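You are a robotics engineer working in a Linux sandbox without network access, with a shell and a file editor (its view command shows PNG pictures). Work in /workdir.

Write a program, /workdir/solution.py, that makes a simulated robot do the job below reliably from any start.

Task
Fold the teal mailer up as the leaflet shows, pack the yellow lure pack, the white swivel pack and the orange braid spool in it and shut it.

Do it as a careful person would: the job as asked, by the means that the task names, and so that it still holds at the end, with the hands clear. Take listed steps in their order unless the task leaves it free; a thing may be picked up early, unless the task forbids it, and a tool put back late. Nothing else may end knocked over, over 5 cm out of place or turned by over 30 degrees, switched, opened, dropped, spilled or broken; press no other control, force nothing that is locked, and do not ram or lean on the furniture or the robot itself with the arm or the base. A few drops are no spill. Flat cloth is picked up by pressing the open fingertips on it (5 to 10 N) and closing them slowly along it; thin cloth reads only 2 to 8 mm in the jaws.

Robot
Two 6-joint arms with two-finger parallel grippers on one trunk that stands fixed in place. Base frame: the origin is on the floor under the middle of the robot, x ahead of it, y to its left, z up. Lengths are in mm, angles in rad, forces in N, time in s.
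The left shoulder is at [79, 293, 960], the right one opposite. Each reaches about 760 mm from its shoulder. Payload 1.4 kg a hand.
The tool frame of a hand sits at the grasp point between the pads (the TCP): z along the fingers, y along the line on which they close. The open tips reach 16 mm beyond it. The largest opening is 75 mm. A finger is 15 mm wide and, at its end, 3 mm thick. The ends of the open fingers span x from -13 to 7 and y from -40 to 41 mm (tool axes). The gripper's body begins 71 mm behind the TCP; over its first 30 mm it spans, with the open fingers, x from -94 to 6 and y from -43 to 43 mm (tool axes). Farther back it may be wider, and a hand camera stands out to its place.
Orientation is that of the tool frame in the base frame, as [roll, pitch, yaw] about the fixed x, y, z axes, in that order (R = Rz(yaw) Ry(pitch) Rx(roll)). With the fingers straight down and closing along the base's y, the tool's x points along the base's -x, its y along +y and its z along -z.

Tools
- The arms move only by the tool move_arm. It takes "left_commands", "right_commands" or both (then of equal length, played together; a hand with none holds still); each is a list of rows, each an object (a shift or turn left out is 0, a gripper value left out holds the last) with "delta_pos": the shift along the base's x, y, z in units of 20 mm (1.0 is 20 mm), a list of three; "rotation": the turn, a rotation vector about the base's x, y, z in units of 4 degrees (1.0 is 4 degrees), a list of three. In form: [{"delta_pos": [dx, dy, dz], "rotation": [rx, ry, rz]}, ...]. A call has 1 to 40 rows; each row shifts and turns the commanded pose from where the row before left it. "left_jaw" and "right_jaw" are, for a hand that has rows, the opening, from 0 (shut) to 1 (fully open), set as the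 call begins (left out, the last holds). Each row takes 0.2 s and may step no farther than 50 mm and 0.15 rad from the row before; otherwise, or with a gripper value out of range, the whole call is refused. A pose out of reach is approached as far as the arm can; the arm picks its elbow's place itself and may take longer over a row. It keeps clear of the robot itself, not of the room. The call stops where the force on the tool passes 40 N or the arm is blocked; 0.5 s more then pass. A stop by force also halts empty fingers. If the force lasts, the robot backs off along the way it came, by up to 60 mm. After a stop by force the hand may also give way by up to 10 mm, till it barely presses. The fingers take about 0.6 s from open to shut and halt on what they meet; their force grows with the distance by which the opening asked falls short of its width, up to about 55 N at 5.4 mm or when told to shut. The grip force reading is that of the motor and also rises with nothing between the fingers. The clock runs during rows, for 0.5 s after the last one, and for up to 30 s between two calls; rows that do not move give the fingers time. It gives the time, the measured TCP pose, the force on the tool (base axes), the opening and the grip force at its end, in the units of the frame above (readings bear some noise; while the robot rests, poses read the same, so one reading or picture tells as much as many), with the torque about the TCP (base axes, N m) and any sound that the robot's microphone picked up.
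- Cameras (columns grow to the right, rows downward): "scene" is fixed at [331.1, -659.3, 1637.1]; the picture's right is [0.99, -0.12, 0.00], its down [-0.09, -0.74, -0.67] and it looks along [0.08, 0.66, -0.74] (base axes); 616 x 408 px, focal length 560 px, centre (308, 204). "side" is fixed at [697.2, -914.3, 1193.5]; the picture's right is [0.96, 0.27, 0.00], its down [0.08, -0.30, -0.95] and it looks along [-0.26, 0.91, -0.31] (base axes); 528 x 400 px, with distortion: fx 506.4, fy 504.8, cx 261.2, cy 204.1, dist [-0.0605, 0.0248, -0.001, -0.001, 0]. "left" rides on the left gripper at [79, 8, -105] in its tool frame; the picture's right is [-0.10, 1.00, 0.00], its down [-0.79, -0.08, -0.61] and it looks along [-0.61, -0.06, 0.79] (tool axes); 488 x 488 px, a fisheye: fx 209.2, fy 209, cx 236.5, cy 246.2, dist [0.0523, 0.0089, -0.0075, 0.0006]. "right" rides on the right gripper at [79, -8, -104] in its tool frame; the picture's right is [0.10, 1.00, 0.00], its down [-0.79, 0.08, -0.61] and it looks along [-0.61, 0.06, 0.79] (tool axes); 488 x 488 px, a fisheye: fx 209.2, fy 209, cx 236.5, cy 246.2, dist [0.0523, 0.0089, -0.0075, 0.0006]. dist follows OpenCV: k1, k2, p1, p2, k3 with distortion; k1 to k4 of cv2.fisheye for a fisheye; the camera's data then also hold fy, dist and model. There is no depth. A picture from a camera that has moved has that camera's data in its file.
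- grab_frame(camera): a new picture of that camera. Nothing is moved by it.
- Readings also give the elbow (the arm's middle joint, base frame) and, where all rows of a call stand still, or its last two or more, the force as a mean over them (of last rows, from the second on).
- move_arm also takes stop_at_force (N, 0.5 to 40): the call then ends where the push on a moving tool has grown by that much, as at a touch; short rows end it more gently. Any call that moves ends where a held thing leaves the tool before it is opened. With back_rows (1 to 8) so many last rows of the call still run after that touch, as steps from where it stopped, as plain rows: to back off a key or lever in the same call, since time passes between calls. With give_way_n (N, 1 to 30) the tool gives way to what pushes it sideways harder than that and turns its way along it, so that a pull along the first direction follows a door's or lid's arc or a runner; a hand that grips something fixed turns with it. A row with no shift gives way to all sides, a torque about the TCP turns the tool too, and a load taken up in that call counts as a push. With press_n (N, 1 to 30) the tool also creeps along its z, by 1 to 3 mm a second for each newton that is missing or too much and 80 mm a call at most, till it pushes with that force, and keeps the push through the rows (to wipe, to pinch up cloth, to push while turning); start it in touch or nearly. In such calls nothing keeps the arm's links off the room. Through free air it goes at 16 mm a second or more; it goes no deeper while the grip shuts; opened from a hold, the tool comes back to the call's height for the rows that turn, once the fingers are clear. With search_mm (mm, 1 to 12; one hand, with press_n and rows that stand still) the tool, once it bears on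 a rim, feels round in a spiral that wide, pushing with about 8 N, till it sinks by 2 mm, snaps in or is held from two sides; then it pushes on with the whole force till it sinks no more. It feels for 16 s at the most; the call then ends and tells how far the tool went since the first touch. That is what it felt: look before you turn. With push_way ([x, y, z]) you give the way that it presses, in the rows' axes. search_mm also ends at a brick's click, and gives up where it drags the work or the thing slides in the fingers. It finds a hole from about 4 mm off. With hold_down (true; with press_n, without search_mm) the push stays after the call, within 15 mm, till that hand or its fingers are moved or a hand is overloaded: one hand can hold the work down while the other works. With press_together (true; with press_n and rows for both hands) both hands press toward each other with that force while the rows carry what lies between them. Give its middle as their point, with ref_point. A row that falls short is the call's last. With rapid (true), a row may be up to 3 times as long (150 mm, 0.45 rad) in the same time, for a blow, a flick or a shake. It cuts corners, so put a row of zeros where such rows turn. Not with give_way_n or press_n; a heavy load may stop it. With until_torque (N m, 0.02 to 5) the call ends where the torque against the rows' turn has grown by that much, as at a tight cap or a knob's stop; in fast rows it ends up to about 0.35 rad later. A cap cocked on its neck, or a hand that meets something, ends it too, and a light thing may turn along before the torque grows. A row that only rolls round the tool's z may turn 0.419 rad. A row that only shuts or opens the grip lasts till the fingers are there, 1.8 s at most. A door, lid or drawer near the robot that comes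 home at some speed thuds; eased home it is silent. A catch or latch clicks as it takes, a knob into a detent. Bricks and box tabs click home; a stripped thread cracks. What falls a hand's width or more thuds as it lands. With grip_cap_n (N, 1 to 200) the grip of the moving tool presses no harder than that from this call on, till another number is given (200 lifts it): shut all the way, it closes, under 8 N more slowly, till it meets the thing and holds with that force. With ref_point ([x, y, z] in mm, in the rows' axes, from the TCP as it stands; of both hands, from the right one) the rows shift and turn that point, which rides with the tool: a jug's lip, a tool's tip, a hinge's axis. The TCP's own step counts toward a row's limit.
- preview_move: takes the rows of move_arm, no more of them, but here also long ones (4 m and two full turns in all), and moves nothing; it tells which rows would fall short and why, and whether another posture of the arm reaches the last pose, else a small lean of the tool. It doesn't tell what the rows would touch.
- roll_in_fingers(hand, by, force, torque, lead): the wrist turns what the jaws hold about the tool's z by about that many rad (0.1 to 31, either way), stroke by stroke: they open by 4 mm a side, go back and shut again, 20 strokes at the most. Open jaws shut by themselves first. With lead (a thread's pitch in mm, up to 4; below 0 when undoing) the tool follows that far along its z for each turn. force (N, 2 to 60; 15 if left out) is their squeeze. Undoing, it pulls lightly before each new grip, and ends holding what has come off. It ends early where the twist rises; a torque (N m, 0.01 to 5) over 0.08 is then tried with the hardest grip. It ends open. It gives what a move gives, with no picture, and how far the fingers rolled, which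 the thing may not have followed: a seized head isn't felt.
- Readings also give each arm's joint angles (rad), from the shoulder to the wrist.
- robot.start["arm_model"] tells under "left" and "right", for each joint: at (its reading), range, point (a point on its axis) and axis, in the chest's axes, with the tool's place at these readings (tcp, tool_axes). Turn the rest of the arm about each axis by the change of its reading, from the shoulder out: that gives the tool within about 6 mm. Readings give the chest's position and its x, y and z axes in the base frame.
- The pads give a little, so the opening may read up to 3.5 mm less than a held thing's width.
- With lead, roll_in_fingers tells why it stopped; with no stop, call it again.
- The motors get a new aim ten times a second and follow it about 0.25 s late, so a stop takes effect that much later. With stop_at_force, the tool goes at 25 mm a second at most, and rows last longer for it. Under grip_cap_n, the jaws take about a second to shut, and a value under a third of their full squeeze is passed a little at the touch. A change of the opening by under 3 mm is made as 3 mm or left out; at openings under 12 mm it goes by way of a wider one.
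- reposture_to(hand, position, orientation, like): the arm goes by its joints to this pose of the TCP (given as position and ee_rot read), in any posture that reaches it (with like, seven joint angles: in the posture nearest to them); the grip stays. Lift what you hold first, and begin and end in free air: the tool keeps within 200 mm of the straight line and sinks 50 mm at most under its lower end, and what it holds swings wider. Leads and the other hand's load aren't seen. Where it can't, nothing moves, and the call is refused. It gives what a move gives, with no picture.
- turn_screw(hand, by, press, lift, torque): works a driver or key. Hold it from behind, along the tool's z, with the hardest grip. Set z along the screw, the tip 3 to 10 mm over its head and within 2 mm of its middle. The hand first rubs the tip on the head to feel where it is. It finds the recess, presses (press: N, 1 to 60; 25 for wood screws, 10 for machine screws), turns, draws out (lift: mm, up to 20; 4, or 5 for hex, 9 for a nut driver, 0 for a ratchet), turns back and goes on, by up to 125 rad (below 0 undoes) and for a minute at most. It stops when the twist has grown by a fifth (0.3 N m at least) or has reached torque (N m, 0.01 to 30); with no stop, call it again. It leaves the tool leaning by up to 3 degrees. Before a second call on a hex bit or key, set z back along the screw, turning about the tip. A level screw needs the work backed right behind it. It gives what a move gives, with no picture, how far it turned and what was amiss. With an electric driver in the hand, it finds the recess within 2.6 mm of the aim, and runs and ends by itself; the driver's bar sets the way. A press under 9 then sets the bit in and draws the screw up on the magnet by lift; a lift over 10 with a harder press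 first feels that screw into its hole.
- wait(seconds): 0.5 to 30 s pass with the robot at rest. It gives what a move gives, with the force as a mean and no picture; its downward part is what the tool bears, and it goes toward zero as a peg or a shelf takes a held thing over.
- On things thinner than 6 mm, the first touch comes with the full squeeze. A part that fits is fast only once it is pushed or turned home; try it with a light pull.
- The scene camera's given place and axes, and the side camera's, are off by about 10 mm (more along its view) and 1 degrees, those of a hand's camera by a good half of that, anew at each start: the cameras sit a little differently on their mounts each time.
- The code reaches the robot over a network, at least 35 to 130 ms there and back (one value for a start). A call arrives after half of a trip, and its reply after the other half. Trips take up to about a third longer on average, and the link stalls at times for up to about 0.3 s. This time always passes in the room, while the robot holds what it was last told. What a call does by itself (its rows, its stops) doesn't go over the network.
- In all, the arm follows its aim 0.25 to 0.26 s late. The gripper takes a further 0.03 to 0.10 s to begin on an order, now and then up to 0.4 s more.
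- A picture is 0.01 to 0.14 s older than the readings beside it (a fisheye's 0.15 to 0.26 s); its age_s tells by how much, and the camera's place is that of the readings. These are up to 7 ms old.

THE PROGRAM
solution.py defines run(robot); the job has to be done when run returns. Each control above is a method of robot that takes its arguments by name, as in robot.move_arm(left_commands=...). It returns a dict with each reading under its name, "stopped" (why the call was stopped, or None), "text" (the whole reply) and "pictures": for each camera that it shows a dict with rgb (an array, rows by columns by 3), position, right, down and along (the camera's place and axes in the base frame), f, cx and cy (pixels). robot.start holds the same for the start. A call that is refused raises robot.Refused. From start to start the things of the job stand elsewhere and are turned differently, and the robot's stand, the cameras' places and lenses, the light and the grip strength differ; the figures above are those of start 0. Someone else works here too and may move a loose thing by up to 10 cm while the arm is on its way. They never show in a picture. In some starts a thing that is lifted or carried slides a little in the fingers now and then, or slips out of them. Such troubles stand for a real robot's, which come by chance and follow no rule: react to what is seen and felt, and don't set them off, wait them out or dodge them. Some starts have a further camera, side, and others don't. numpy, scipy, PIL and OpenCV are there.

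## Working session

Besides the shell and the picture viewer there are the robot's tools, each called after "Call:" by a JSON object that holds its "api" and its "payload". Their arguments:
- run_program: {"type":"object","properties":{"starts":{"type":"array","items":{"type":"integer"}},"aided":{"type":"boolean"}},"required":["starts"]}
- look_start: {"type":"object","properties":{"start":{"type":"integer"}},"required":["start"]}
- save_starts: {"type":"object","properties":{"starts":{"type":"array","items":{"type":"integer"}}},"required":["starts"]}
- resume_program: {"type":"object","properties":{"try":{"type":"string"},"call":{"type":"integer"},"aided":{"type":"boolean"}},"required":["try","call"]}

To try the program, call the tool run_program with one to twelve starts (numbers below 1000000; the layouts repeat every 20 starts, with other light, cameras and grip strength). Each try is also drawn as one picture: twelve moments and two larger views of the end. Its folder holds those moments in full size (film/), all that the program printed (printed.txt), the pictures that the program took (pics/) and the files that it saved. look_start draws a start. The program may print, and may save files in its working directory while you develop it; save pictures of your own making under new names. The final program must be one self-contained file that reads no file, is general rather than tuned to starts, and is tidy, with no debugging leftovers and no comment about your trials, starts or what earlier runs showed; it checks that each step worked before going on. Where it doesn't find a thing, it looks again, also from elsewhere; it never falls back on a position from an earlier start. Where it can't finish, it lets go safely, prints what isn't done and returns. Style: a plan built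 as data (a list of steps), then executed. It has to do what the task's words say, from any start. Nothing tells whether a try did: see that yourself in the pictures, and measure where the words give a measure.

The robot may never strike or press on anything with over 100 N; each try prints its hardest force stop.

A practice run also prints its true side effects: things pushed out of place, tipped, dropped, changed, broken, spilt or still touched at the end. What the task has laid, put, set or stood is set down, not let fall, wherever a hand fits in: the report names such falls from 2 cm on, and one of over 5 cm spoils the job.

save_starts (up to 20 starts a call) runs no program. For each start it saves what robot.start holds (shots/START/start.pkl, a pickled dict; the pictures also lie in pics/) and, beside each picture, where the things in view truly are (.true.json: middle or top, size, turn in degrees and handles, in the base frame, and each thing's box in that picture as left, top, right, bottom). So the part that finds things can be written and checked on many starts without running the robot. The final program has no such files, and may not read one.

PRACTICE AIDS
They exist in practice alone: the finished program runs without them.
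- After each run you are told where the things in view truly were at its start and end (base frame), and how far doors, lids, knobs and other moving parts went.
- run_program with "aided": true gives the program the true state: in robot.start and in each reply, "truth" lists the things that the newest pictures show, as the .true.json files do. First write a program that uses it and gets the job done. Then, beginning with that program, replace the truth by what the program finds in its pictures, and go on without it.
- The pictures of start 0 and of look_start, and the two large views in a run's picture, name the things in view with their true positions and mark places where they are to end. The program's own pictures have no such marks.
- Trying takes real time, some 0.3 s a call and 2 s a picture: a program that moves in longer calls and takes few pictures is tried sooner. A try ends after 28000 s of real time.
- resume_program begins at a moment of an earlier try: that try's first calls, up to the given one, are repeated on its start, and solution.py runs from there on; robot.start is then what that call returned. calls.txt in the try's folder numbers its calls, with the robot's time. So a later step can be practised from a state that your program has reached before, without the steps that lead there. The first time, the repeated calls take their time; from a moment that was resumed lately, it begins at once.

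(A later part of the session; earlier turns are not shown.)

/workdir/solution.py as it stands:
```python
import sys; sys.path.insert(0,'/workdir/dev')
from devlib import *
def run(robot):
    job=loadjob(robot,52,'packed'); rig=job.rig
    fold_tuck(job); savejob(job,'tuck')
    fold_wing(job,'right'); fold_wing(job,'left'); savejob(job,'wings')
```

Call:
{"api": "resume_program", "payload": {"try": "052_start8", "call": 657, "aided": true}}

```text
start 8: the program ran to its end; ended at 1207 s after 83 calls; force stops 0; side effects: order front is still touched; picture: runs/053_start8/film.png
truly, at the start (base frame, mm): teal mailer middle [347.0, 160.0, 741.0], turned -90.0 degrees; yellow lure pack middle [494.0, -191.0, 762.0], turned -89.0 degrees; teal mailer inside top [351.0, 160.0, 743.0], turned -90.0 degrees; white swivel pack middle [354.0, -203.0, 761.0], turned -89.0 degrees; orange braid spool middle [426.0, -172.0, 761.0], turned -89.0 degrees; teal mailer right inner wall middle [348.0, -27.0, 741.0], turned to 0.0 degrees (shut 90.0, open 0.0); teal mailer front wall middle [264.0, 160.0, 741.0], turned to 0.0 degrees (shut 90.0, open 0.0); teal mailer right wall top middle [348.0, 5.0, 741.0], turned to 0.0 degrees (shut 90.0, open 0.0); order board middle [426.0, -192.0, 746.0], turned -89.0 degrees; teal mailer right front ear middle [266.0, 46.0, 741.0], turned to -0.0 degrees (shut 90.0, open 0.0); teal mailer right outer wall middle [348.0, 37.0, 741.0], turned to -0.0 degrees (shut 90.0, open 0.0); teal mailer back wall middle [430.0, 160.0, 741.0], turned to -0.0 degrees (shut 90.0, open 0.0); teal mailer left front ear middle [265.0, 273.0, 741.0], turned to -0.0 degrees (shut 90.0, open 0.0); teal mailer left outer wall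 middle [347.0, 282.0, 741.0], turned to -0.0 degrees (shut 90.0, open 0.0); teal mailer right back ear middle [429.0, 47.0, 741.0], turned to 0.0 degrees (shut 90.0, open 0.0); teal mailer left wall top middle [346.0, 315.0, 741.0], turned to 0.0 degrees (shut 90.0, open 0.0)
truly, at the end (base frame, mm): teal mailer middle [406.0, 84.0, 742.0], turned -75.0 degrees; yellow lure pack middle [440.0, 87.0, 753.0], turned -75.0 degrees; teal mailer inside top [410.0, 85.0, 743.0], turned -75.0 degrees; white swivel pack middle [403.0, 47.0, 752.0], turned -76.0 degrees; orange braid spool middle [386.0, 112.0, 752.0], turned -74.0 degrees; teal mailer front wall middle [354.0, 70.0, 770.0], turned to 89.6 degrees (shut 90.0, open 0.0); teal mailer right inner wall middle [429.0, 1.0, 771.0], turned to 87.7 degrees (shut 90.0, open 0.0); teal mailer right wall top middle [429.0, -3.0, 799.0], turned to 91.6 degrees (shut 90.0, open 0.0); teal mailer right outer wall middle [430.0, -6.0, 771.0], turned to 89.5 degrees (shut 90.0, open 0.0); teal mailer left lid wing middle [417.0, 169.0, 852.0], turned to 98.5 degrees (shut 90.0, open 0.0); teal mailer back wall middle [458.0, 98.0, 771.0], turned to 90.2 degrees (shut 90.0, open 0.0); teal mailer tuck flap middle [436.0, 92.0, 917.0], turned to 60.6 degrees (shut 90.0, open 0.0); teal mailer right lid wing middle [482.0, -2.0, 853.0], turned to 6.7 degrees (shut 90.0, open 0.0); teal mailer lid middle [458.0, 98.0, 852.0], turned to 0.2 degrees (shut 90.0, open 0.0); teal mailer left wall top middle [382.0, 171.0, 800.0], turned to 89.7 degrees (shut 90.0, open 0.0); teal mailer left inner wall middle [383.0, 168.0, 771.0], turned to 89.6 degrees (shut 90.0, open 0.0)
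truly, parts that move: teal mailer right inner wall turns from 90 (shut) to 0 (open) degrees: 0 at the start, 0 to 87.7 on the way, 87.7 at the end; teal mailer front wall turns from 90 (shut) to 0 (open) degrees: 0 at the start, 0 to 91.3 on the way, 89.6 at the end; teal mailer right wall top turns from 90 (shut) to 0 (open) degrees: 0 at the start, 0 to 92.2 on the way, 91.6 at the end; teal mailer right front ear turns from 90 (shut) to 0 (open) degrees: -0 at the start, -0 to 89.5 on the way, 89.5 at the end; teal mailer right outer wall turns from 90 (shut) to 0 (open) degrees: -0 at the start, -0 to 89.5 on the way, 89.5 at the end; teal mailer back wall turns from 90 (shut) to 0 (open) degrees: -0 at the start, -0 to 91.3 on the way, 90.2 at the end; teal mailer left front ear turns from 90 (shut) to 0 (open) degrees: -0 at the start, -0 to -0 on the way, -0 at the end; teal mailer left outer wall turns from 90 (shut) to 0 (open) degrees: -0 at the start, -0 to 89.5 on the way, 89.5 at the end
glance box 408,104,0 2 B=89 F=90 LIW=89 LOW=90 LWT=90 lid=-10 RFE=90 RIW=87 RWT=92 tuck=16
side box 408,104,1 2 t1 
pinched r 69,-34,181 m -3,2,-1 w2 f -2,-1,1 box 408,104,1 2 t1 
twisted r 71,-35,159 m -2,1,2 w2 f -3,-4,3 box 409,104,0 2 B=88 lid=-17 tuck=104
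side box 409,104,1 2 B=90 lid=-9 tuck=61
CHECKPOINT tuck call 683
side box 409,104,1 2 
15 r 53,-117,106 m -2,2,0 w0 f 3,1,-2 box 409,104,2 2 t2 B=91 lid=-7 RLW=8 ROW=90
45 r 46,-113,108 m 6,-3,-1 w0 f 5,-2,-2 box 408,104,3 2 t3 F=91 lid=-4 RLW=13
70 r 55,-102,111 m 11,-7,2 w20 f 0,-3,1 box 407,103,3 1 t3 lid=-2 RLW=20
85 r 67,-88,113 m 11,-2,6 w50 f -1,-2,1 box 407,103,3 1 t3 lid=8 RLW=11
105 r 68,-81,114 m 13,-7,6 w50 f 0,-5,1 box 407,104,3 1 t3 RLW=13
122 r 63,-67,114 m 11,-2,6 w38 f -1,-3,2 box 408,104,3 1 t3 RLW=16
136 r 62,-58,114 m 9,-1,6 w29 f -1,-3,1 box 408,104,3 1 t3 RLW=18
149 r 63,-53,113 m 7,-1,6 w22 f -1,-3,2 box 408,104,3 1 t2 lid=6
162 r 66,-49,113 m 6,0,6 w14 f -1,-1,1 box 407,104,3 1 t2 lid=5 RLW=12
held r 66,-48,113 m 6,1,6 w14 f -1,-2,1 box 407,104,2 1 t2 
side box 405,102,1 0 t1 F=90 lid=1 RLW=7
glance box 407,86,0 16 lid=-1
side box 404,85,1 16 
15 l 46,116,105 m 1,0,-1 w0 f 3,0,-1 box 404,85,1 16 t1 LLW=8 lid=3
45 l 37,110,108 m 7,1,1 w0 f 4,2,0 box 404,85,2 16 t2 F=91 LLW=14 lid=7
70 l 40,99,106 m 6,3,0 w20 f 4,3,-1 box 403,85,2 17 t2 LLW=40
85 l 48,90,106 m 4,3,0 w50 f -1,4,0 box 404,85,2 16 t2 LLW=73
105 l 50,79,108 m 7,3,1 w50 f 2,4,1 box 405,85,2 16 t2 LLW=106 lid=5
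122 l 45,68,107 m 5,1,1 w38 f 0,3,1 box 406,84,1 15 t1 F=90 LLW=126 lid=1
136 l 40,60,106 m 0,0,-1 w29 f 0,2,0 box 406,84,1 15 LLW=133
149 l 45,54,108 m 2,-1,1 w22 f -2,2,0 box 406,84,1 15 LLW=148 lid=-1
162 l 49,51,108 m 3,0,1 w15 f -2,1,2 box 406,84,1 15 LLW=160
held l 50,50,107 m 3,-1,0 w12 f -1,1,1 box 406,84,0 15 LLW=164
side box 406,84,1 15 LLW=98
CHECKPOINT wings call 740
```

```bash
cd /workdir; wc -l src/*.py dev/*.py solution.py; cat src/a_geom.py src/b_arm.py
```

```text
  158 src/a_geom.py
  281 src/b_arm.py
  164 src/c_blank.py
  122 src/d_calib.py
   74 src/g_moves.py
  325 src/h_steps.py
   88 src/i_pack.py
  149 src/j_shut.py
   31 dev/base.py
   27 dev/cam.py
   36 dev/clear.py
   98 dev/devlib.py
   33 dev/kin.py
   19 dev/mont.py
   78 dev/shape.py
    6 solution.py
 1689 total
import re

import cv2
import numpy as np
from scipy.ndimage import map_coordinates
from scipy.optimize import least_squares
from scipy.spatial.transform import Rotation
from scipy.stats import qmc

HANDS = ("left", "right")
X, Y, Z = np.eye(3)


class Trouble(Exception):
    """A step that did not work and cannot be mended."""


# ---------------------------------------------------------------- geometry

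def unit(v):
    v = np.asarray(v, float)
    return v / np.linalg.norm(v)


def skew(v):
    return np.array([[0, -v[2], v[1]], [v[2], 0, -v[0]], [-v[1], v[0], 0]], float)


def rotation(vector):
    angle = np.linalg.norm(vector)
    if angle < 1e-12:
        return np.eye(3)
    k = skew(vector) / angle
    return np.eye(3) + np.sin(angle) * k + (1 - np.cos(angle)) * k @ k


def turn(axis, degrees):
    return rotation(np.asarray(axis, float) * np.radians(degrees))


def rotvec(matrix):
    return Rotation.from_matrix(matrix).as_rotvec()


def pose(axes=None, place=(0, 0, 0)):
    t = np.eye(4)
    if axes is not None:
        t[:3, :3] = axes
    t[:3, 3] = place
    return t


def small_pose(six):
    return pose(rotation(six[3:]), six[:3])


def inverse(t):
    return pose(t[:3, :3].T, -t[:3, :3].T @ t[:3, 3])


def apply(t, points):
    return np.asarray(points, float) @ t[:3, :3].T + t[:3, 3]


def about(point, axes):
    """The motion that turns by these axes about a point."""
    point = np.asarray(point, float)
    return pose(axes, point - axes @ point)


def gap(a, b):
    """Shift and turn from pose a to pose b, in the base's axes."""
    return np.r_[b[:3, 3] - a[:3, 3], rotvec(b[:3, :3] @ a[:3, :3].T)]


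def between(a, b, share):
    step = gap(a, b) * share
    return pose(rotation(step[3:]) @ a[:3, :3], a[:3, 3] + step[:3])


def aim(along, camera_side):
    """Tool axes with the fingers along one way and the camera toward another."""
    z = unit(along)
    x = unit(np.asarray(camera_side, float) - z * np.dot(camera_side, z))
    return np.c_[x, np.cross(z, x), z]


def heading(degrees):
    return turn(Z, degrees)[:, 0]


def yaw_of(t):
    return np.degrees(np.arctan2(t[1, 0], t[0, 0]))


def wrap(degrees):
    return (degrees + 180) % 360 - 180


# ---------------------------------------------------------------- pictures

class View:
    """A picture with its lens and the place that it was taken from."""

    def __init__(self, name, data):
        self.name = name
        self.rgb = np.asarray(data["rgb"])
        self.focal = np.array([data["f"], data.get("fy", data["f"])])
        self.centre = np.array([data["cx"], data["cy"]]) - 0.5
        self.model = data.get("model")
        self.dist = np.asarray(data.get("dist", np.zeros(5)), float)
        u, _, v = np.linalg.svd(np.c_[data["right"], data["down"], data["along"]])
        self.given = pose(u @ v, data["position"])
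        self.pose = self.given
        self.hands = {}
        colour = self.rgb.astype(np.float32)
        red, green, blue = cv2.split(colour)
        self.tealness = (green + blue - 2 * red) / (red + green + blue + 30)
        self.teal_level = green + blue - red

    def pixels(self, points):
        """Pixels of points given in the camera's own frame."""
        x, y, z = np.moveaxis(np.asarray(points, float), -1, 0)
        k = self.dist
        if self.model == "fisheye":
            r = np.hypot(x, y) + 1e-9
            t = np.minimum(np.arctan2(r, z), 1.75)
            s = t * (1 + t**2 * (k[0] + t**2 * (k[1] + t**2 * (k[2] + t**2 * k[3])))) / r
            x, y = x * s, y * s
        else:
            z = np.maximum(z, 1e-3)
            x, y = x / z, y / z
            r2 = np.minimum(x * x + y * y, 1.5)
            g = 1 + r2 * (k[0] + r2 * (k[1] + r2 * k[4]))
            x, y = (x * g + 2 * k[2] * x * y + k[3] * (r2 + 2 * x * x),
                    y * g + k[2] * (r2 + 2 * y * y) + 2 * k[3] * x * y)
        return np.stack([x, y], -1) * self.focal + self.centre

    def project(self, points, camera=None):
        return self.pixels(apply(inverse(self.pose if camera is None else camera), points))

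    def inside(self, px, margin=3):
        h, w = self.rgb.shape[:2]
        ok = (px >= margin).all(-1) & (px[..., 0] < w - 1 - margin) & (px[..., 1] < h - 1 - margin)
        if self.model == "fisheye":
            ok &= np.linalg.norm(px - self.centre, axis=-1) < 1.16 * self.focal[0] - margin
        return ok

    def from_above(self, image, low, high, height, cell):
        """The image laid onto a level plane, and where that plane is in view."""
        xs, ys = (np.arange(a, b, cell) for a, b in zip(low, high))
        grid = np.dstack([*np.meshgrid(xs, ys), np.full((len(ys), len(xs)), height)])
        px = self.project(grid).astype(np.float32)
        return cv2.remap(image, px[..., 0], px[..., 1], cv2.INTER_LINEAR), self.inside(px)


def sample(image, px):
    return map_coordinates(image, [px[..., 1], px[..., 0]], order=1, mode="nearest")
from a_geom import *
# ---------------------------------------------------------------- arms

JOINTS = [0, 1, 3, 4, 5, 6]
TIP = np.array([0.0, 0.0, 15.3])        # middle of the fingers' end, tool frame
OPENING = 75.0
STIFFNESS = np.array([80, 80, 80, 10, 10, 10.0])        # N m / rad
FRICTION = np.array([6, 2, 12, 11, 13, 13.5]) * 1e-3    # rad that a joint trails its aim
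FRICTION_PER_LOAD = np.array([0, 2.0, 0, 0, 0, 0]) * 1e-3
SAG = np.array([0, 0.7, 0.7, 3.7, 1.7, 0]) * 1e-3       # rad / N m, beyond the motors
HANG = np.array([0, 0, 0, 2.9, 2.0, 0]) * 1e-3          # rad of play that the load takes up
SLACK = np.array([2.7, 1.1, 0.2, 0.4, 1.5, 1.2]) * 1e-3  # rad of play that motion takes up
LINK_MASSES = (1.5, 1.0, 0.45, 0.4, 0.7)


class Arm:
    """Kinematics of one arm: as its motors read, and as it truly stands."""

    def __init__(self, name, start):
        model = start["arm_model"][name]
        chest = np.array(start["chest position"])
        self.name = name
        self.home = np.array(model["at"])[JOINTS]
        self.limits = np.array(model["range"])[JOINTS]
        self.points = np.array(model["point"])[JOINTS] + chest
        self.axes = np.array([unit(model["axis"][j]) for j in JOINTS])
        self.skews = [skew(a) for a in self.axes]
        u, _, v = np.linalg.svd(np.array(model["tool_axes"]).T)
        self.tool = pose(u @ v, model["tcp"] + chest)
        self.lens = inverse(self.tool) @ View(name, start["pictures"][name]).given
        self.offsets = np.zeros(6)
        self.mount = np.eye(4)
        self.stand = np.eye(4)
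        self.read(start)
        self.wanted = self.q.copy()
        self.lean = np.zeros(6)
        self.trim = np.zeros(6)
        self.bend = np.zeros(6)
        self.commanded = self.chain(self.home)[0]

    def read(self, reply):
        self.q = np.array(reply[self.name + "_joint angles"])[JOINTS]
        self.width = reply[self.name + "_gripper_width"]
        self.force = np.array(reply[self.name + "_ft_force"])
        read = Rotation.from_euler("xyz", reply[self.name + "_ee_rot"]).as_matrix()
        self.reading = pose(read, reply[self.name + "_position"])

    def chain(self, q):
        """The tool's pose and the joints' points and axes at these angles."""
        r, t = np.eye(3), np.zeros(3)
        points, axes = np.empty((6, 3)), np.empty((6, 3))
        for j, (k, angle) in enumerate(zip(self.skews, q - self.home)):
            points[j], axes[j] = r @ self.points[j] + t, r @ self.axes[j]
            r = r @ (np.eye(3) + np.sin(angle) * k + (1 - np.cos(angle)) * k @ k)
            t = points[j] - r @ self.points[j]
        return pose(r, t) @ self.tool, points, axes

    def load(self, q):
        """Torque of the arm's own weight on each joint."""
        tool, p, axes = self.chain(q)
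        centres = [(p[1] + p[2]) / 2, (p[2] + p[3]) / 2, (p[3] + p[4]) / 2, p[5],
                   apply(tool, [-44, 0, -95])]
        torque, moment, mass = np.zeros(6), np.zeros(3), 0.0
        for j in range(5, 0, -1):
            moment = moment + LINK_MASSES[j - 1] * centres[j - 1]
            mass += LINK_MASSES[j - 1]
            lever = (moment - mass * p[j]) * 9.81e-3
            torque[j] = axes[j, 1] * lever[0] - axes[j, 0] * lever[1]
        return torque

    def droop(self, q, lean=0.0):
        load = self.load(q)
        return SAG * load + HANG * np.tanh(load / 0.1) - SLACK * lean

    def tip(self, q=None):
        """True pose of the fingers' end."""
        angles = self.q + self.droop(self.q, self.lean) - self.bend if q is None else q + self.droop(q)
        return self.stand @ self.chain(angles + self.offsets)[0] @ pose(place=TIP)

    def camera(self, tip):
        return tip @ pose(place=-TIP) @ self.lens @ self.mount

    def jacobian(self, q):
        tool, points, axes = self.chain(q)
        tip = tool @ pose(place=TIP)
        return tip, np.vstack([np.cross(axes, tip[:3, 3] - points).T, axes.T])

    def solve(self, target, seed=None, margin=0.05):
        """Motor angles that truly put the fingers' end at the target, or None."""
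        scale = np.array([200, 200, 200, 1, 1, 1.0])
        low, high = (self.limits + self.offsets[:, None] + [margin, -margin]).T
        low[2] = max(low[2], 0.4)
        q = (self.wanted if seed is None else seed) + self.offsets
        target = inverse(self.stand) @ target
        for _ in range(40):
            tip, jac = self.jacobian(q)
            error, jac = gap(tip, target) / scale, jac / scale[:, None]
            if np.abs(error).max() < 2e-4:
                return q - self.offsets - self.droop(q - self.offsets)
            step = jac.T @ np.linalg.solve(jac @ jac.T + 1e-4 * np.eye(6), error)
            q, before = np.clip(q + step * min(1, 0.5 / np.abs(step).max()), low, high), q
            if np.abs(q - before).max() < 1e-5:
                break
        return None

    def seed(self, target):
        """A plain elbow-up posture toward the target."""
        dx, dy = target[:2, 3] - self.points[0, :2]
        bearing = np.arctan2(dy, dx) * self.axes[0, 2]
        return np.array([bearing, 0.7, 1.4, 0.9, 1.57, 0.0])

    def reach(self, target, margin=0.05):
        for seed in (self.seed(target), self.wanted):
            q = self.solve(target, seed, margin)
            if q is not None:
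                return q
        return None

    def order(self, q, push):
        """The pose to command so that the joints come to q and the tip pushes so."""
        self.lean = np.clip(self.lean + (q - self.wanted) / 1.5e-3, -1, 1)
        self.wanted = q
        drag = FRICTION + FRICTION_PER_LOAD * np.abs(self.load(q))
        torque = self.jacobian(q)[1][:3].T @ push / 1e3
        self.bend = SAG * torque
        aim_at = q + drag * self.lean + self.trim + torque / STIFFNESS + self.bend
        return self.chain(np.clip(aim_at, *(self.limits + [0.01, -0.01]).T))[0]


class Rig:
    """Both arms and the cameras, in terms of where the fingers' ends truly are."""

    def __init__(self, robot):
        self.robot = robot
        self.arms = {h: Arm(h, robot.start) for h in HANDS}
        self.push = {h: np.zeros(3) for h in HANDS}
        self.laden = False
        self.heard = ""
        self.fixed = {name: np.eye(4) for name in robot.start["pictures"] if name not in HANDS}

    def update(self, reply):
        self.heard += str(reply.get("heard") or "")
        for arm in self.arms.values():
            arm.read(reply)

    def wait(self, seconds):
        self.update(self.robot.wait(seconds=seconds))

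    def aim(self, hand):
        """The pose that the fingers' end is meant to have."""
        return self.arms[hand].tip(self.arms[hand].wanted)

    def look(self, name):
        view = View(name, self.robot.grab_frame(camera=name)["pictures"][name])
        view.hands = {h: (arm.tip(), arm.width) for h, arm in self.arms.items()}
        if name in HANDS:
            arm = self.arms[name]
            view.pose = arm.camera(arm.tip())
            view.joints = arm.q + arm.droop(arm.q, arm.lean)
        else:
            view.pose = self.fixed[name] @ view.given
        return view

    def play(self, paths, jaws=None, **options):
        """Send one row for each joint waypoint; False if the call ended early."""
        count = max(len(p) for p in paths.values())
        paths = {h: list(p) + [p[-1]] * (count - len(p)) for h, p in paths.items()}
        steps, waypoint_of_row = {h: [] for h in paths}, []
        for i in range(count):
            goals = {h: self.arms[h].order(p[i], self.push[h]) for h, p in paths.items()}
            gaps = {h: gap(self.arms[h].commanded, goals[h]) for h in paths}
            parts = max(int(max(np.linalg.norm(g[:3]) / 48, np.linalg.norm(g[3:]) / 0.145)) + 1
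                        for g in gaps.values())
            waypoint_of_row += [i] * parts
            for h in paths:
                steps[h] += [gaps[h] / parts] * parts
                self.arms[h].commanded = goals[h]
        for first in range(0, len(waypoint_of_row), 40):
            call = dict(options)
            for h in paths:
                call[h + "_commands"] = [
                    {"delta_pos": (s[:3] / 20).tolist(), "rotation": (s[3:] / np.radians(4)).tolist()}
                    for s in steps[h][first:first + 40]]
            for h, width in (jaws or {}).items():
                call[h + "_jaw"] = float(np.clip(width / OPENING, 0, 1))
            reply = self.robot.move_arm(**call)
            self.update(reply)
            stop = reply["stopped"]
            if not stop and "out of reach" not in reply["text"]:
                continue
            print("The arm was stopped:", stop or "out of reach")
            for h in HANDS if stop else paths:
                self.arms[h].commanded = self.arms[h].reading
            for h in HANDS:
                if stop and h not in paths:
                    self.hold(h, rows=2)
            row = re.search(r"row (\d+)", stop or "")
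            if row and "left the tool" in stop and not self.laden:
                done = waypoint_of_row[min(first + int(row[1]), len(waypoint_of_row)) - 1]
                return self.play({h: p[done:] for h, p in paths.items()}, **options)
            for h in paths:
                arm = self.arms[h]
                arm.wanted, arm.lean = arm.q.copy(), np.zeros(6)
                arm.bend, self.push[h] = np.zeros(6), np.zeros(3)
            return False
        return True

    def line(self, hand, targets, step=8.0, swing=0.06):
        """Joint waypoints along straight lines through the targets."""
        arm = self.arms[hand]
        q, path = arm.wanted, []
        here = arm.tip(q)
        for target in targets:
            g = gap(here, target)
            count = int(max(np.linalg.norm(g[:3]) / step, np.linalg.norm(g[3:]) / swing)) + 1
            for i in range(1, count + 1):
                q = arm.solve(between(here, target, i / count), q, 0.02)
                if q is None:
                    raise Trouble(f"the {hand} hand cannot reach {target[:3, 3].round()}")
                path.append(q)
            here = target
        return path

    def slide(self, hand, *targets, step=8.0, swing=0.06, jaw=None, **options):
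        jaws = None if jaw is None else {hand: jaw}
        return self.play({hand: self.line(hand, targets, step, swing)}, jaws, **options)

    def swing(self, hand, q, step=35.0):
        """Joint waypoints on a straight line in joint space."""
        arm = self.arms[hand]
        far = np.linalg.norm(gap(arm.tip(arm.wanted), arm.tip(q))[:3])
        count = int(max(far / step, np.linalg.norm(q - arm.wanted) / 0.12)) + 2
        return list(np.linspace(arm.wanted, q, count + 1)[1:])

    def travel(self, goals, jaws=None):
        """Move through free air, by the joints."""
        paths = {}
        for h, goal in goals.items():
            q = self.arms[h].reach(goal)
            if q is None:
                raise Trouble(f"the {h} hand cannot reach {goal[:3, 3].round()}")
            paths[h] = self.swing(h, q)
        return self.play(paths, jaws)

    def hold(self, *hands, rows=1, jaws=None, **options):
        return self.play({h: [self.arms[h].wanted] * rows for h in hands}, jaws, **options)

    def miss(self, hand):
        """How far the fingers' end is from where it is wanted."""
        arm = self.arms[hand]
        return gap(arm.tip(arm.wanted + arm.bend), arm.tip(arm.q))[:3]

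    def settle(self, hand, within=0.8, tries=5):
        """In free air, nudge the joints until they stand where they are wanted."""
        arm = self.arms[hand]
        for _ in range(tries):
            error = arm.wanted - arm.q
            if np.linalg.norm(self.miss(hand)) < within and np.abs(error).max() < 0.01:
                break
            lever = np.linalg.norm(arm.jacobian(arm.q)[1][:3], axis=0)
            off = np.abs(error) * lever > within / 2
            behind = off & (error * arm.lean > 0.5 * np.abs(error))
            arm.trim = np.clip(arm.trim + np.where(behind, error, 0), -0.012, 0.012)
            past = off & ~behind
            arm.trim = np.where(past, 0.5 * arm.trim, arm.trim)
            arm.lean = np.where(past, 0.85 * np.sign(error), arm.lean)
            self.hold(hand)
        return self.miss(hand)

    def insist(self, hand, way, most, within=0.7, tries=8):
        """Push harder along a way, up to a force, until the fingers' end is as far as wanted."""
        arm = self.arms[hand]
        levers = arm.jacobian(arm.q)[1][:3].T @ way
        stiffness = 1e3 / (levers**2 / STIFFNESS).sum()
        for _ in range(tries):
            short, spare = -self.miss(hand) @ way, most - self.push[hand] @ way
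            if short < within or spare < 0.05:
                break
            self.push[hand] = self.push[hand] + way * min(stiffness * short + 0.15, spare)
            self.hold(hand)
        return -self.miss(hand) @ way
```

```bash
cd /workdir; cat src/g_moves.py src/h_steps.py
```

```text
from d_calib import *
# ---------------------------------------------------------------- moves

SIGN = {"left": 1, "right": -1}
OTHER = {"left": "right", "right": "left"}


def finger(place, azimuth, elevation, camera):
    """Fingers' end at a place, the hand lying toward the azimuth at that elevation."""
    e = np.radians(elevation)
    return pose(aim(-np.cos(e) * heading(azimuth) - np.sin(e) * Z, camera), place)


def above(target, height):
    return pose(place=height * Z) @ target


def behind(target, distance):
    return target @ pose(place=-distance * Z)


def station(x, y, yaw=0.0):
    return pose(turn(Z, yaw), (x, y, TABLE + CARD / 2))


def crease_frame(outward, distance, along=0.0):
    """Frame on a crease of the flat blank: x toward the flap, y along the crease."""
    return pose(turn(Z, outward)) @ pose(place=(distance, along, 0))


def on_flap(angle, radius, off):
    """A point off the outer face of a flap that stands at this angle, in its crease's frame."""
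    return turn(-Y, angle) @ [radius, 0, -off]


def arc(*marks, step=12):
    """Marks that begin with an angle, with more filled in between them."""
    path = [marks[0]]
    for a, b in zip(marks, marks[1:]):
        path += list(np.linspace(a, b, int(abs(b[0] - a[0]) / step) + 2)[1:])
    return path


def press(rig, hand, target, force):
    """Set the fingers down at the target and bear on it."""
    rig.slide(hand, above(target, 5), step=15)
    rig.slide(hand, target)
    rig.push[hand] = -force * Z
    rig.hold(hand, rows=2)


def let_up(rig, hand, height):
    rig.push[hand] = np.zeros(3)
    rig.slide(hand, above(rig.aim(hand), height), step=12)


def scoop(rig, hand, start, end):
    """Slide the shut fingers just over the table, under a flap's raised edge."""
    rig.slide(hand, above(start, 6), step=15)
    rig.slide(hand, start)
    rig.settle(hand)
    rig.slide(hand, end, step=5)


def sweep(rig, hand, crease, path, camera, azimuth=0, force=0.0, most=0.0):
    """Push a flap round its crease along (angle, radius, hand's elevation) marks, with
    just the force that it takes; returns that force."""
    for angle, radius, elevation in path:
        way = crease[:3, :3] @ turn(-Y, angle) @ Z
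        rig.push[hand] = way * force
        rig.slide(hand, crease @ finger(on_flap(angle, radius, 3.5), azimuth, elevation, camera), step=6)
        short = rig.insist(hand, way, most, within=2.0, tries=3)
        force = max(rig.push[hand] @ way + 0.2 * min(short, 0), 0)
    return force
from g_moves import *
# ---------------------------------------------------------------- steps: the flat blank

TURNING = station(345, 185)
RAISING = station(378, 162, 105)
STATIONS = {"left": station(420, 130), "right": station(420, 205)}      # by the hand that works
PACKING = station(405, 95)


def upright(rig, place):
    """The left hand pointing down at a place, leaning as far as its reach needs."""
    away = np.r_[place[:2] - rig.arms["left"].points[0, :2], 0]
    lean = np.radians(np.clip((np.linalg.norm(away) - 400) * 0.2, 0, 35))
    away = unit(away)
    return pose(aim(away * np.sin(lean) - Z * np.cos(lean), -away), place + 5.5 * np.sin(lean) * Z)


def drag_blank(job, shift):
    rig, start = job.rig, job.box[:3, 3] + CARD / 2 * Z
    rig.travel({"left": upright(rig, start + 40 * Z)}, {"left": 0})
    press(rig, "left", upright(rig, start), 6)
    rig.push["left"] = 3 * unit(shift) - 6 * Z
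    rig.slide("left", upright(rig, start + shift), step=5)
    rig.push["left"] = -6 * Z
    rig.hold("left")
    let_up(rig, "left", 40)


def spin_blank(job, by):
    """Turn the blank by pushing on the end of a lid wing."""
    rig, side = job.rig, np.sign(by)
    pivot = apply(job.box, (-70, 0, 0))

    def at(angle, v, height=0):
        return upright(rig, apply(about(pivot, turn(Z, angle)) @ job.box, (175, -side * v, height - CARD / 2)))

    rig.travel({"left": at(0, 145, 40)}, {"left": 0})
    press(rig, "left", at(0, 145), 3)
    for angle in np.linspace(0, by, int(abs(by) / 15) + 2):
        rig.push["left"] = 1.5 * side * turn(Z, angle) @ job.box[:3, 1] - 3 * Z
        rig.slide("left", at(angle, 134), step=5)
    rig.push["left"] = np.zeros(3)
    rig.slide("left", at(by, 140, 40))


def lay_out_blank(job):
    """Bring the blank to where one hand can get behind the lid and the other before it."""
    for _ in range(12):
        job.survey_blank()
        left = wrap(yaw_of(RAISING) - yaw_of(job.box))
        shift = (TURNING if left > 75 else RAISING)[:3, 3] - job.box[:3, 3]
        if np.linalg.norm(shift) > (12 if abs(left) < 6 else 25):
            drag_blank(job, 1.25 * shift)
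        elif abs(left) >= 6:
            spin_blank(job, min(left, 55))
        else:
            return


def start_flap(job, crease, length, force, grip, camera, most):
    """Give a flat flap its first bend: one finger stands behind the crease, the other
    squeezes the flap's edge and tips it up."""
    rig, arm = job.rig, job.rig.arms["left"]

    def straddle(tilt, width):
        lean = turn(-Y, tilt)
        foot = np.array([length + 4 - OPENING, 0, CARD / 2])
        return job.box @ crease @ pose(lean @ aim(-Z, camera), foot + lean @ [width / 2, 0, 0])

    rig.travel({"left": above(straddle(-2.3, OPENING), 60)}, {"left": OPENING})
    job.glance("left")
    rig.slide("left", above(straddle(-2.3, OPENING), 8))
    rig.settle("left")
    press(rig, "left", straddle(-2.3, OPENING), force)
    rig.hold("left", rows=14, jaws={"left": 0}, grip_cap_n=grip)
    for tilt in (0, 3, 6, *np.linspace(10, most, 4)):
        rig.slide("left", straddle(tilt, arm.width))
        if arm.width < length - 10:
            break
    else:
        rig.wait(10)
    rig.hold("left", rows=2, jaws={"left": OPENING}, grip_cap_n=200)
    let_up(rig, "left", 60)


def start_front_wall(job):
    start_flap(job, crease_frame(180, FRONT, -25), WALL, 24, 10, -Y, 25)
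    job.observe("left", "front edge")


def start_tuck(job):
    start_flap(job, crease_frame(0, FRONT + WALL + LID), 51.5, 22, 9, Y, 21)
    job.observe("left", "tuck edge")


# ---------------------------------------------------------------- steps: walls and ears

def raise_back_wall(job):
    """Lift the lid from its end until the back wall stands, then fold that far past upright."""
    rig = job.rig
    rig.travel({"left": job.box @ finger((290, 0, 60), 0, 35, Y)}, {"left": 0})
    rig.travel({"right": job.box @ finger((-25, 0, 65), 170, 38, Y)}, {"right": 0})
    job.glance("right")
    press(rig, "right", job.box @ finger((-25, 0, 3.5), 170, 38, Y), 18)
    job.glance("left")
    crease = job.box @ crease_frame(0, FRONT)
    scoop(rig, "left", *(job.box @ finger((u, 0, 2.5), 0, 35, Y) for u in (280, 245)))
    lift = ((3, 170, 35), (5, 148, 35), (20, 144, 33), (42, 140, 28), (50, 105, 28))
    sweep(rig, "left", crease, [*lift, *arc((60, 72, 28), (90, 70, 35), (125, 70, 45))], Y, 0, 1, 6)
    rig.wait(4)
    sweep(rig, "left", crease, ((90, 70, 35), (50, 65, 28), (52, 48, 28)), Y)
    job.glance("right")
    crease = job.box @ crease_frame(0, FRONT)
    force = sweep(rig, "left", crease, arc((75, 48, 30), (140, 48, 55)), Y, 0, 1, 10)
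    force = sweep(rig, "left", crease, arc((144, 48, 57), (158, 48, 58), step=4), Y, 0, force, 20)
    rig.wait(20)
    rig.log('held', force)
    sweep(rig, "left", crease, ((120, 48, 45), (90, 48, 35), (60, 60, 30)), Y)
    let_up(rig, "right", 70)
    rig.slide("right", job.box @ finger((-130, 25, 80), 175, 38, Y), step=20)
    job.glance("right")


def raise_front_wall(job):
    rig = job.rig
    rig.slide("left", job.box @ finger((130, 30, 160), 0, 45, Y), step=25)
    for place, azimuth in (((110, 55, 250), 60), ((-25, 35, 235), 90)):
        rig.travel({"left": job.box @ finger(place, azimuth, 70, Y)})
    rig.slide("left", *(job.box @ finger((-25, 25, z), 90, 85, Y) for z in (150, 50)), step=20)
    job.glance("left")
    rig.slide("left", job.box @ finger((20, 25, 10), 180, 86, Y))
    press(rig, "left", job.box @ finger((20, 25, 1.5), 180, 86, Y), 22)
    job.glance("right")
    crease = job.box @ crease_frame(180, FRONT, -25)
    scoop(rig, "right", *(crease @ finger((r, 0, 2.5), -5, 38, -Y) for r in (72, 48)))
    sweep(rig, "right", crease, arc((15, 48, 36), (45, 48, 33), (90, 48, 35), (143, 44, 42)), -Y, -5, 2, 10)
    rig.insist("right", unit(rig.push["right"]), 12)
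    rig.wait(15)
    sweep(rig, "right", crease, ((120, 44, 38), (90, 44, 35), (60, 60, 35)), -Y, -5)
    let_up(rig, "right", 60)
    job.glance("right")
    rig.travel({"right": PARK["right"]})
    let_up(rig, "left", 30)
    rig.slide("left", *(job.box @ finger(p, 180, 86, Y) for p in ((-5, 25, 75), (-45, 25, 100))), step=12)


def take_hold(job, hand, along=55, lean=28):
    """Pinch the front wall from above, the hand leaning to its own side."""
    rig, side, tilt = job.rig, SIGN[hand], np.radians(lean)
    axes = aim(np.cos(tilt) * X - side * np.sin(tilt) * Y, side * Y)
    grip = panel_poses({"front": 89})["front"] @ pose(axes, (-FRONT - 33, side * along, 0))
    rig.travel({hand: above(job.box @ grip, 70)}, {hand: 36})
    job.glance(hand)
    rig.slide(hand, above(job.box @ grip, 32))
    rig.settle(hand, 1.5)
    rig.slide(hand, job.box @ grip)
    rig.hold(hand, rows=3, jaws={hand: 0})
    job.holder = hand


def carry(job, goal):
    """Slide the pinched mailer over the table."""
    rig, hand = job.rig, job.holder
    grip = inverse(job.box) @ rig.aim(hand)
    rig.push[hand] = -1.5 * Z
    rig.slide(hand, *(between(job.box, goal, k) @ grip for k in np.linspace(0, 1, 7)[1:]), step=10)
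    job.box = goal


def let_go(job):
    rig, hand = job.rig, job.holder
    if hand is not None:
        rig.push[hand] = np.zeros(3)
        rig.hold(hand)
        rig.hold(hand, rows=2, jaws={hand: 25})
        let_up(rig, hand, 70)
        rig.travel({hand: PARK[hand]})
        job.holder = None


def turn_to_front(job):
    take_hold(job, "left", 30, 0)
    carry(job, STATIONS["left"])
    let_go(job)
    job.observe("left", "side")


def hold_for(job, hand, goal):
    """Have the other hand hold the mailer down at a station, and look at it."""
    rig, holder = job.rig, OTHER[hand]
    if job.holder == hand:
        rig.travel({holder: PARK[holder]})
        carry(job, goal)
        let_go(job)
    if job.holder is None:
        rig.travel({hand: PARK[hand]})
        take_hold(job, holder)
    if np.linalg.norm(gap(job.box, goal) * [1, 1, 1, 200, 200, 200]) > 14:
        rig.travel({hand: PARK[hand]})
        carry(job, goal)
    rig.push[holder] = -12 * Z
    rig.hold(holder, rows=2)
    job.observe(hand, "side")


def swing_in(job, hand, flap, height, radius, elevation, goal):
    """Push an ear or a wing round its upright crease, well past square."""
    rig, side = job.rig, SIGN[hand]
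    parent, (_, hinge), _, _ = PANELS[flap]
    frame = job.box @ panel_poses(job.angles)[parent]
    axes = (job.box @ finger((0, 0, 0), side * 113, elevation, heading(side * 203)))[:3, :3]
    outside = pose(place=job.box[:3, :3] @ (0, side * 75, 25))
    start = min(job.angles[flap], 20) - 20

    def touch(angle, reach=radius):
        out, _, up = on_flap(angle, reach, 5)
        return pose(axes, apply(frame, (height, hinge + side * out, up)))

    rig.travel({hand: outside @ touch(start, 50)}, {hand: 0})
    rig.slide(hand, touch(start, 62), touch(start), step=12)
    for angle in (*np.arange(start + 20, goal - 12, 25), goal):
        way = frame[:3, :3] @ turn(side * X, angle) @ Z
        rig.push[hand] = 1.5 * way
        rig.slide(hand, touch(angle - 15), touch(angle), step=6)
        if 'wing' in flap: rig.log(round(angle), hands=[hand])
    rig.insist(hand, way, 4)
    rig.wait(10)
    rig.log('held', hands=[hand])
    rig.push[hand] = np.zeros(3)
    rig.slide(hand, touch(110), touch(80), touch(55), outside @ touch(20))
    job.observe(hand, "side")


def fold_ear(job, hand, wall):
    hold_for(job, hand, STATIONS[hand])
    swing_in(job, hand, f"{hand} {wall} ear", (FRONT + 20) * (1 if wall == "back" else -1), 38, 33, 130)


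# ---------------------------------------------------------------- steps: the double side walls

def nudge_back_wall(job, hand):
    """Push the back wall upright from behind, so that its ear fits under the rim."""
    rig, side = job.rig, SIGN[hand]

    def touch(angle, along):
        place = apply(crease_frame(0, FRONT), on_flap(angle, 36, 7) + (0, side * along, 0))
        return job.box @ finger(place, side * 90, 26, -X)

    rig.travel({hand: above(touch(58, 150), 20)}, {hand: 0})
    rig.slide(hand, touch(58, 100), touch(58, 80), step=12)
    rig.slide(hand, touch(74, 80), step=4)
    rig.push[hand] = -1.5 * Z - job.box[:3, 0]
    rig.slide(hand, touch(91, 80), step=4)
    rig.insist(hand, -job.box[:3, 0], 6)
    rig.log('nudge', hands=[hand])
    rig.push[hand] = np.zeros(3)
    rig.slide(hand, touch(68, 80), above(touch(68, 150), 20))


def roll_side(job, hand):
    """Raise a side, roll it over the ears and squeeze it home between the fingers."""
    rig, side, holder = job.rig, SIGN[hand], OTHER[hand]
    hold_for(job, hand, STATIONS[hand])
    if job.angles["back"] < 86 and not job.locked:
        nudge_back_wall(job, hand)

    def at(x, z, lean, slant, width, swing=0):
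        """The hand with its inner fingertip x outside the side's crease and z over it."""
        axes = turn(Z, side * swing) @ turn(Y, lean)
        return crease @ pose(axes @ turn(-side * X, slant) @ aim(-Z, side * Y), [x, 0, z] + axes[:, 0] * width / 2)

    def move(angle, radius, centre, force, *hand_pose):
        x, _, z = on_flap(angle, radius, 0) + centre
        rig.push[hand] = crease[:3, :3] @ turn(-Y, angle) @ Z * force
        rig.slide(hand, at(x, z, *hand_pose), step=6, jaw=hand_pose[2])

    crease = job.box @ crease_frame(side * 90, SIDE)
    rig.travel({hand: at(150, 50, 52, 0, 0, 15)}, {hand: 0})
    grip = rig.aim(holder)
    rig.push[holder] = np.zeros(3)
    rig.slide(holder, above(about(grip[:3, 3], turn(side * job.box[:3, 0], 3.5)) @ grip, 9))
    scoop(rig, hand, at(135, 4, 52, 0, 0, 15), at(106, 4, 52, 0, 0, 15))
    rig.slide(holder, grip)
    rig.push[holder] = -12 * Z
    rig.hold(holder, rows=2)
    rig.log('under', hands=[hand])
    for angle, slant, width, swing in ((15, 0, 0, 15), (35, 5, 0, 10), (55, 12, 0, 5), (70, 18, 30, 0),
                                       (85, 22, 58, 0), (100, 27, 58, 0)):
        move(angle, 101, (0, 0, 0), 1.2, 53, slant, width, swing)
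    job.glance(hand)
    crease = job.box @ crease_frame(side * 90, SIDE)
    for angle, lean in ((127, 50), (147, 42), (162, 35), (177, 26)):
        move(angle, 44, (-3, 0, WALL), 1.8, lean, 35, 58)
    rig.log('over', hands=[hand])
    rig.push[hand] = -2.5 * Z
    rig.slide(hand, *(at(-48, z, lean, 35, 54) for z, lean in ((48, 17), (36, 9), (26, 3), (18, 0))), step=5, jaw=54)
    rig.insist(hand, -Z, 8, within=1.5)
    rig.log('down', hands=[hand])
    rig.push[hand] = -0.5 * Z
    for width in (42, 30, 20, 14):
        rig.hold(hand, rows=2, jaws={hand: width})
        rig.slide(hand, at(2 - width, 18, 0, 35, width), step=4)
    rig.log(width, hands=[hand])
    rig.hold(hand, rows=4, jaws={hand: 9})
    rig.log('shut', rig.robot.last[hand + '_grasp_force'], hands=[hand])
    rig.push[hand] = -6 * Z
    rig.slide(hand, at(2 - 9, 8, 0, 35, 9), step=2)
    rig.log('drag', rig.robot.last[hand + '_grasp_force'], hands=[hand])
    rig.push[hand] = np.zeros(3)
    rig.hold(hand, rows=2)
    rig.hold(hand, rows=2, jaws={hand: 30})
    rig.log('open', hands=[hand])
    let_up(rig, hand, 72)
    rig.hold(hand, rows=3, jaws={hand: 0})
    rim = job.box @ pose(turn(-Y, 35) @ aim(-Z, -X), (0, side * EAR, WALL + 5))
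    rig.slide(hand, above(rim, 14))
    rig.settle(hand)
    press(rig, hand, rim, 8)
    rig.push[hand] = -18 * Z
    rig.hold(hand, rows=3)
    rig.log('rim', hands=[hand])
    let_up(rig, hand, 25)
    rig.slide(hand, pose(place=job.box[:3, :3] @ (-20, side * 70, 30)) @ rig.aim(hand), step=20)
    job.locked = True
    job.observe(hand, "side")
```

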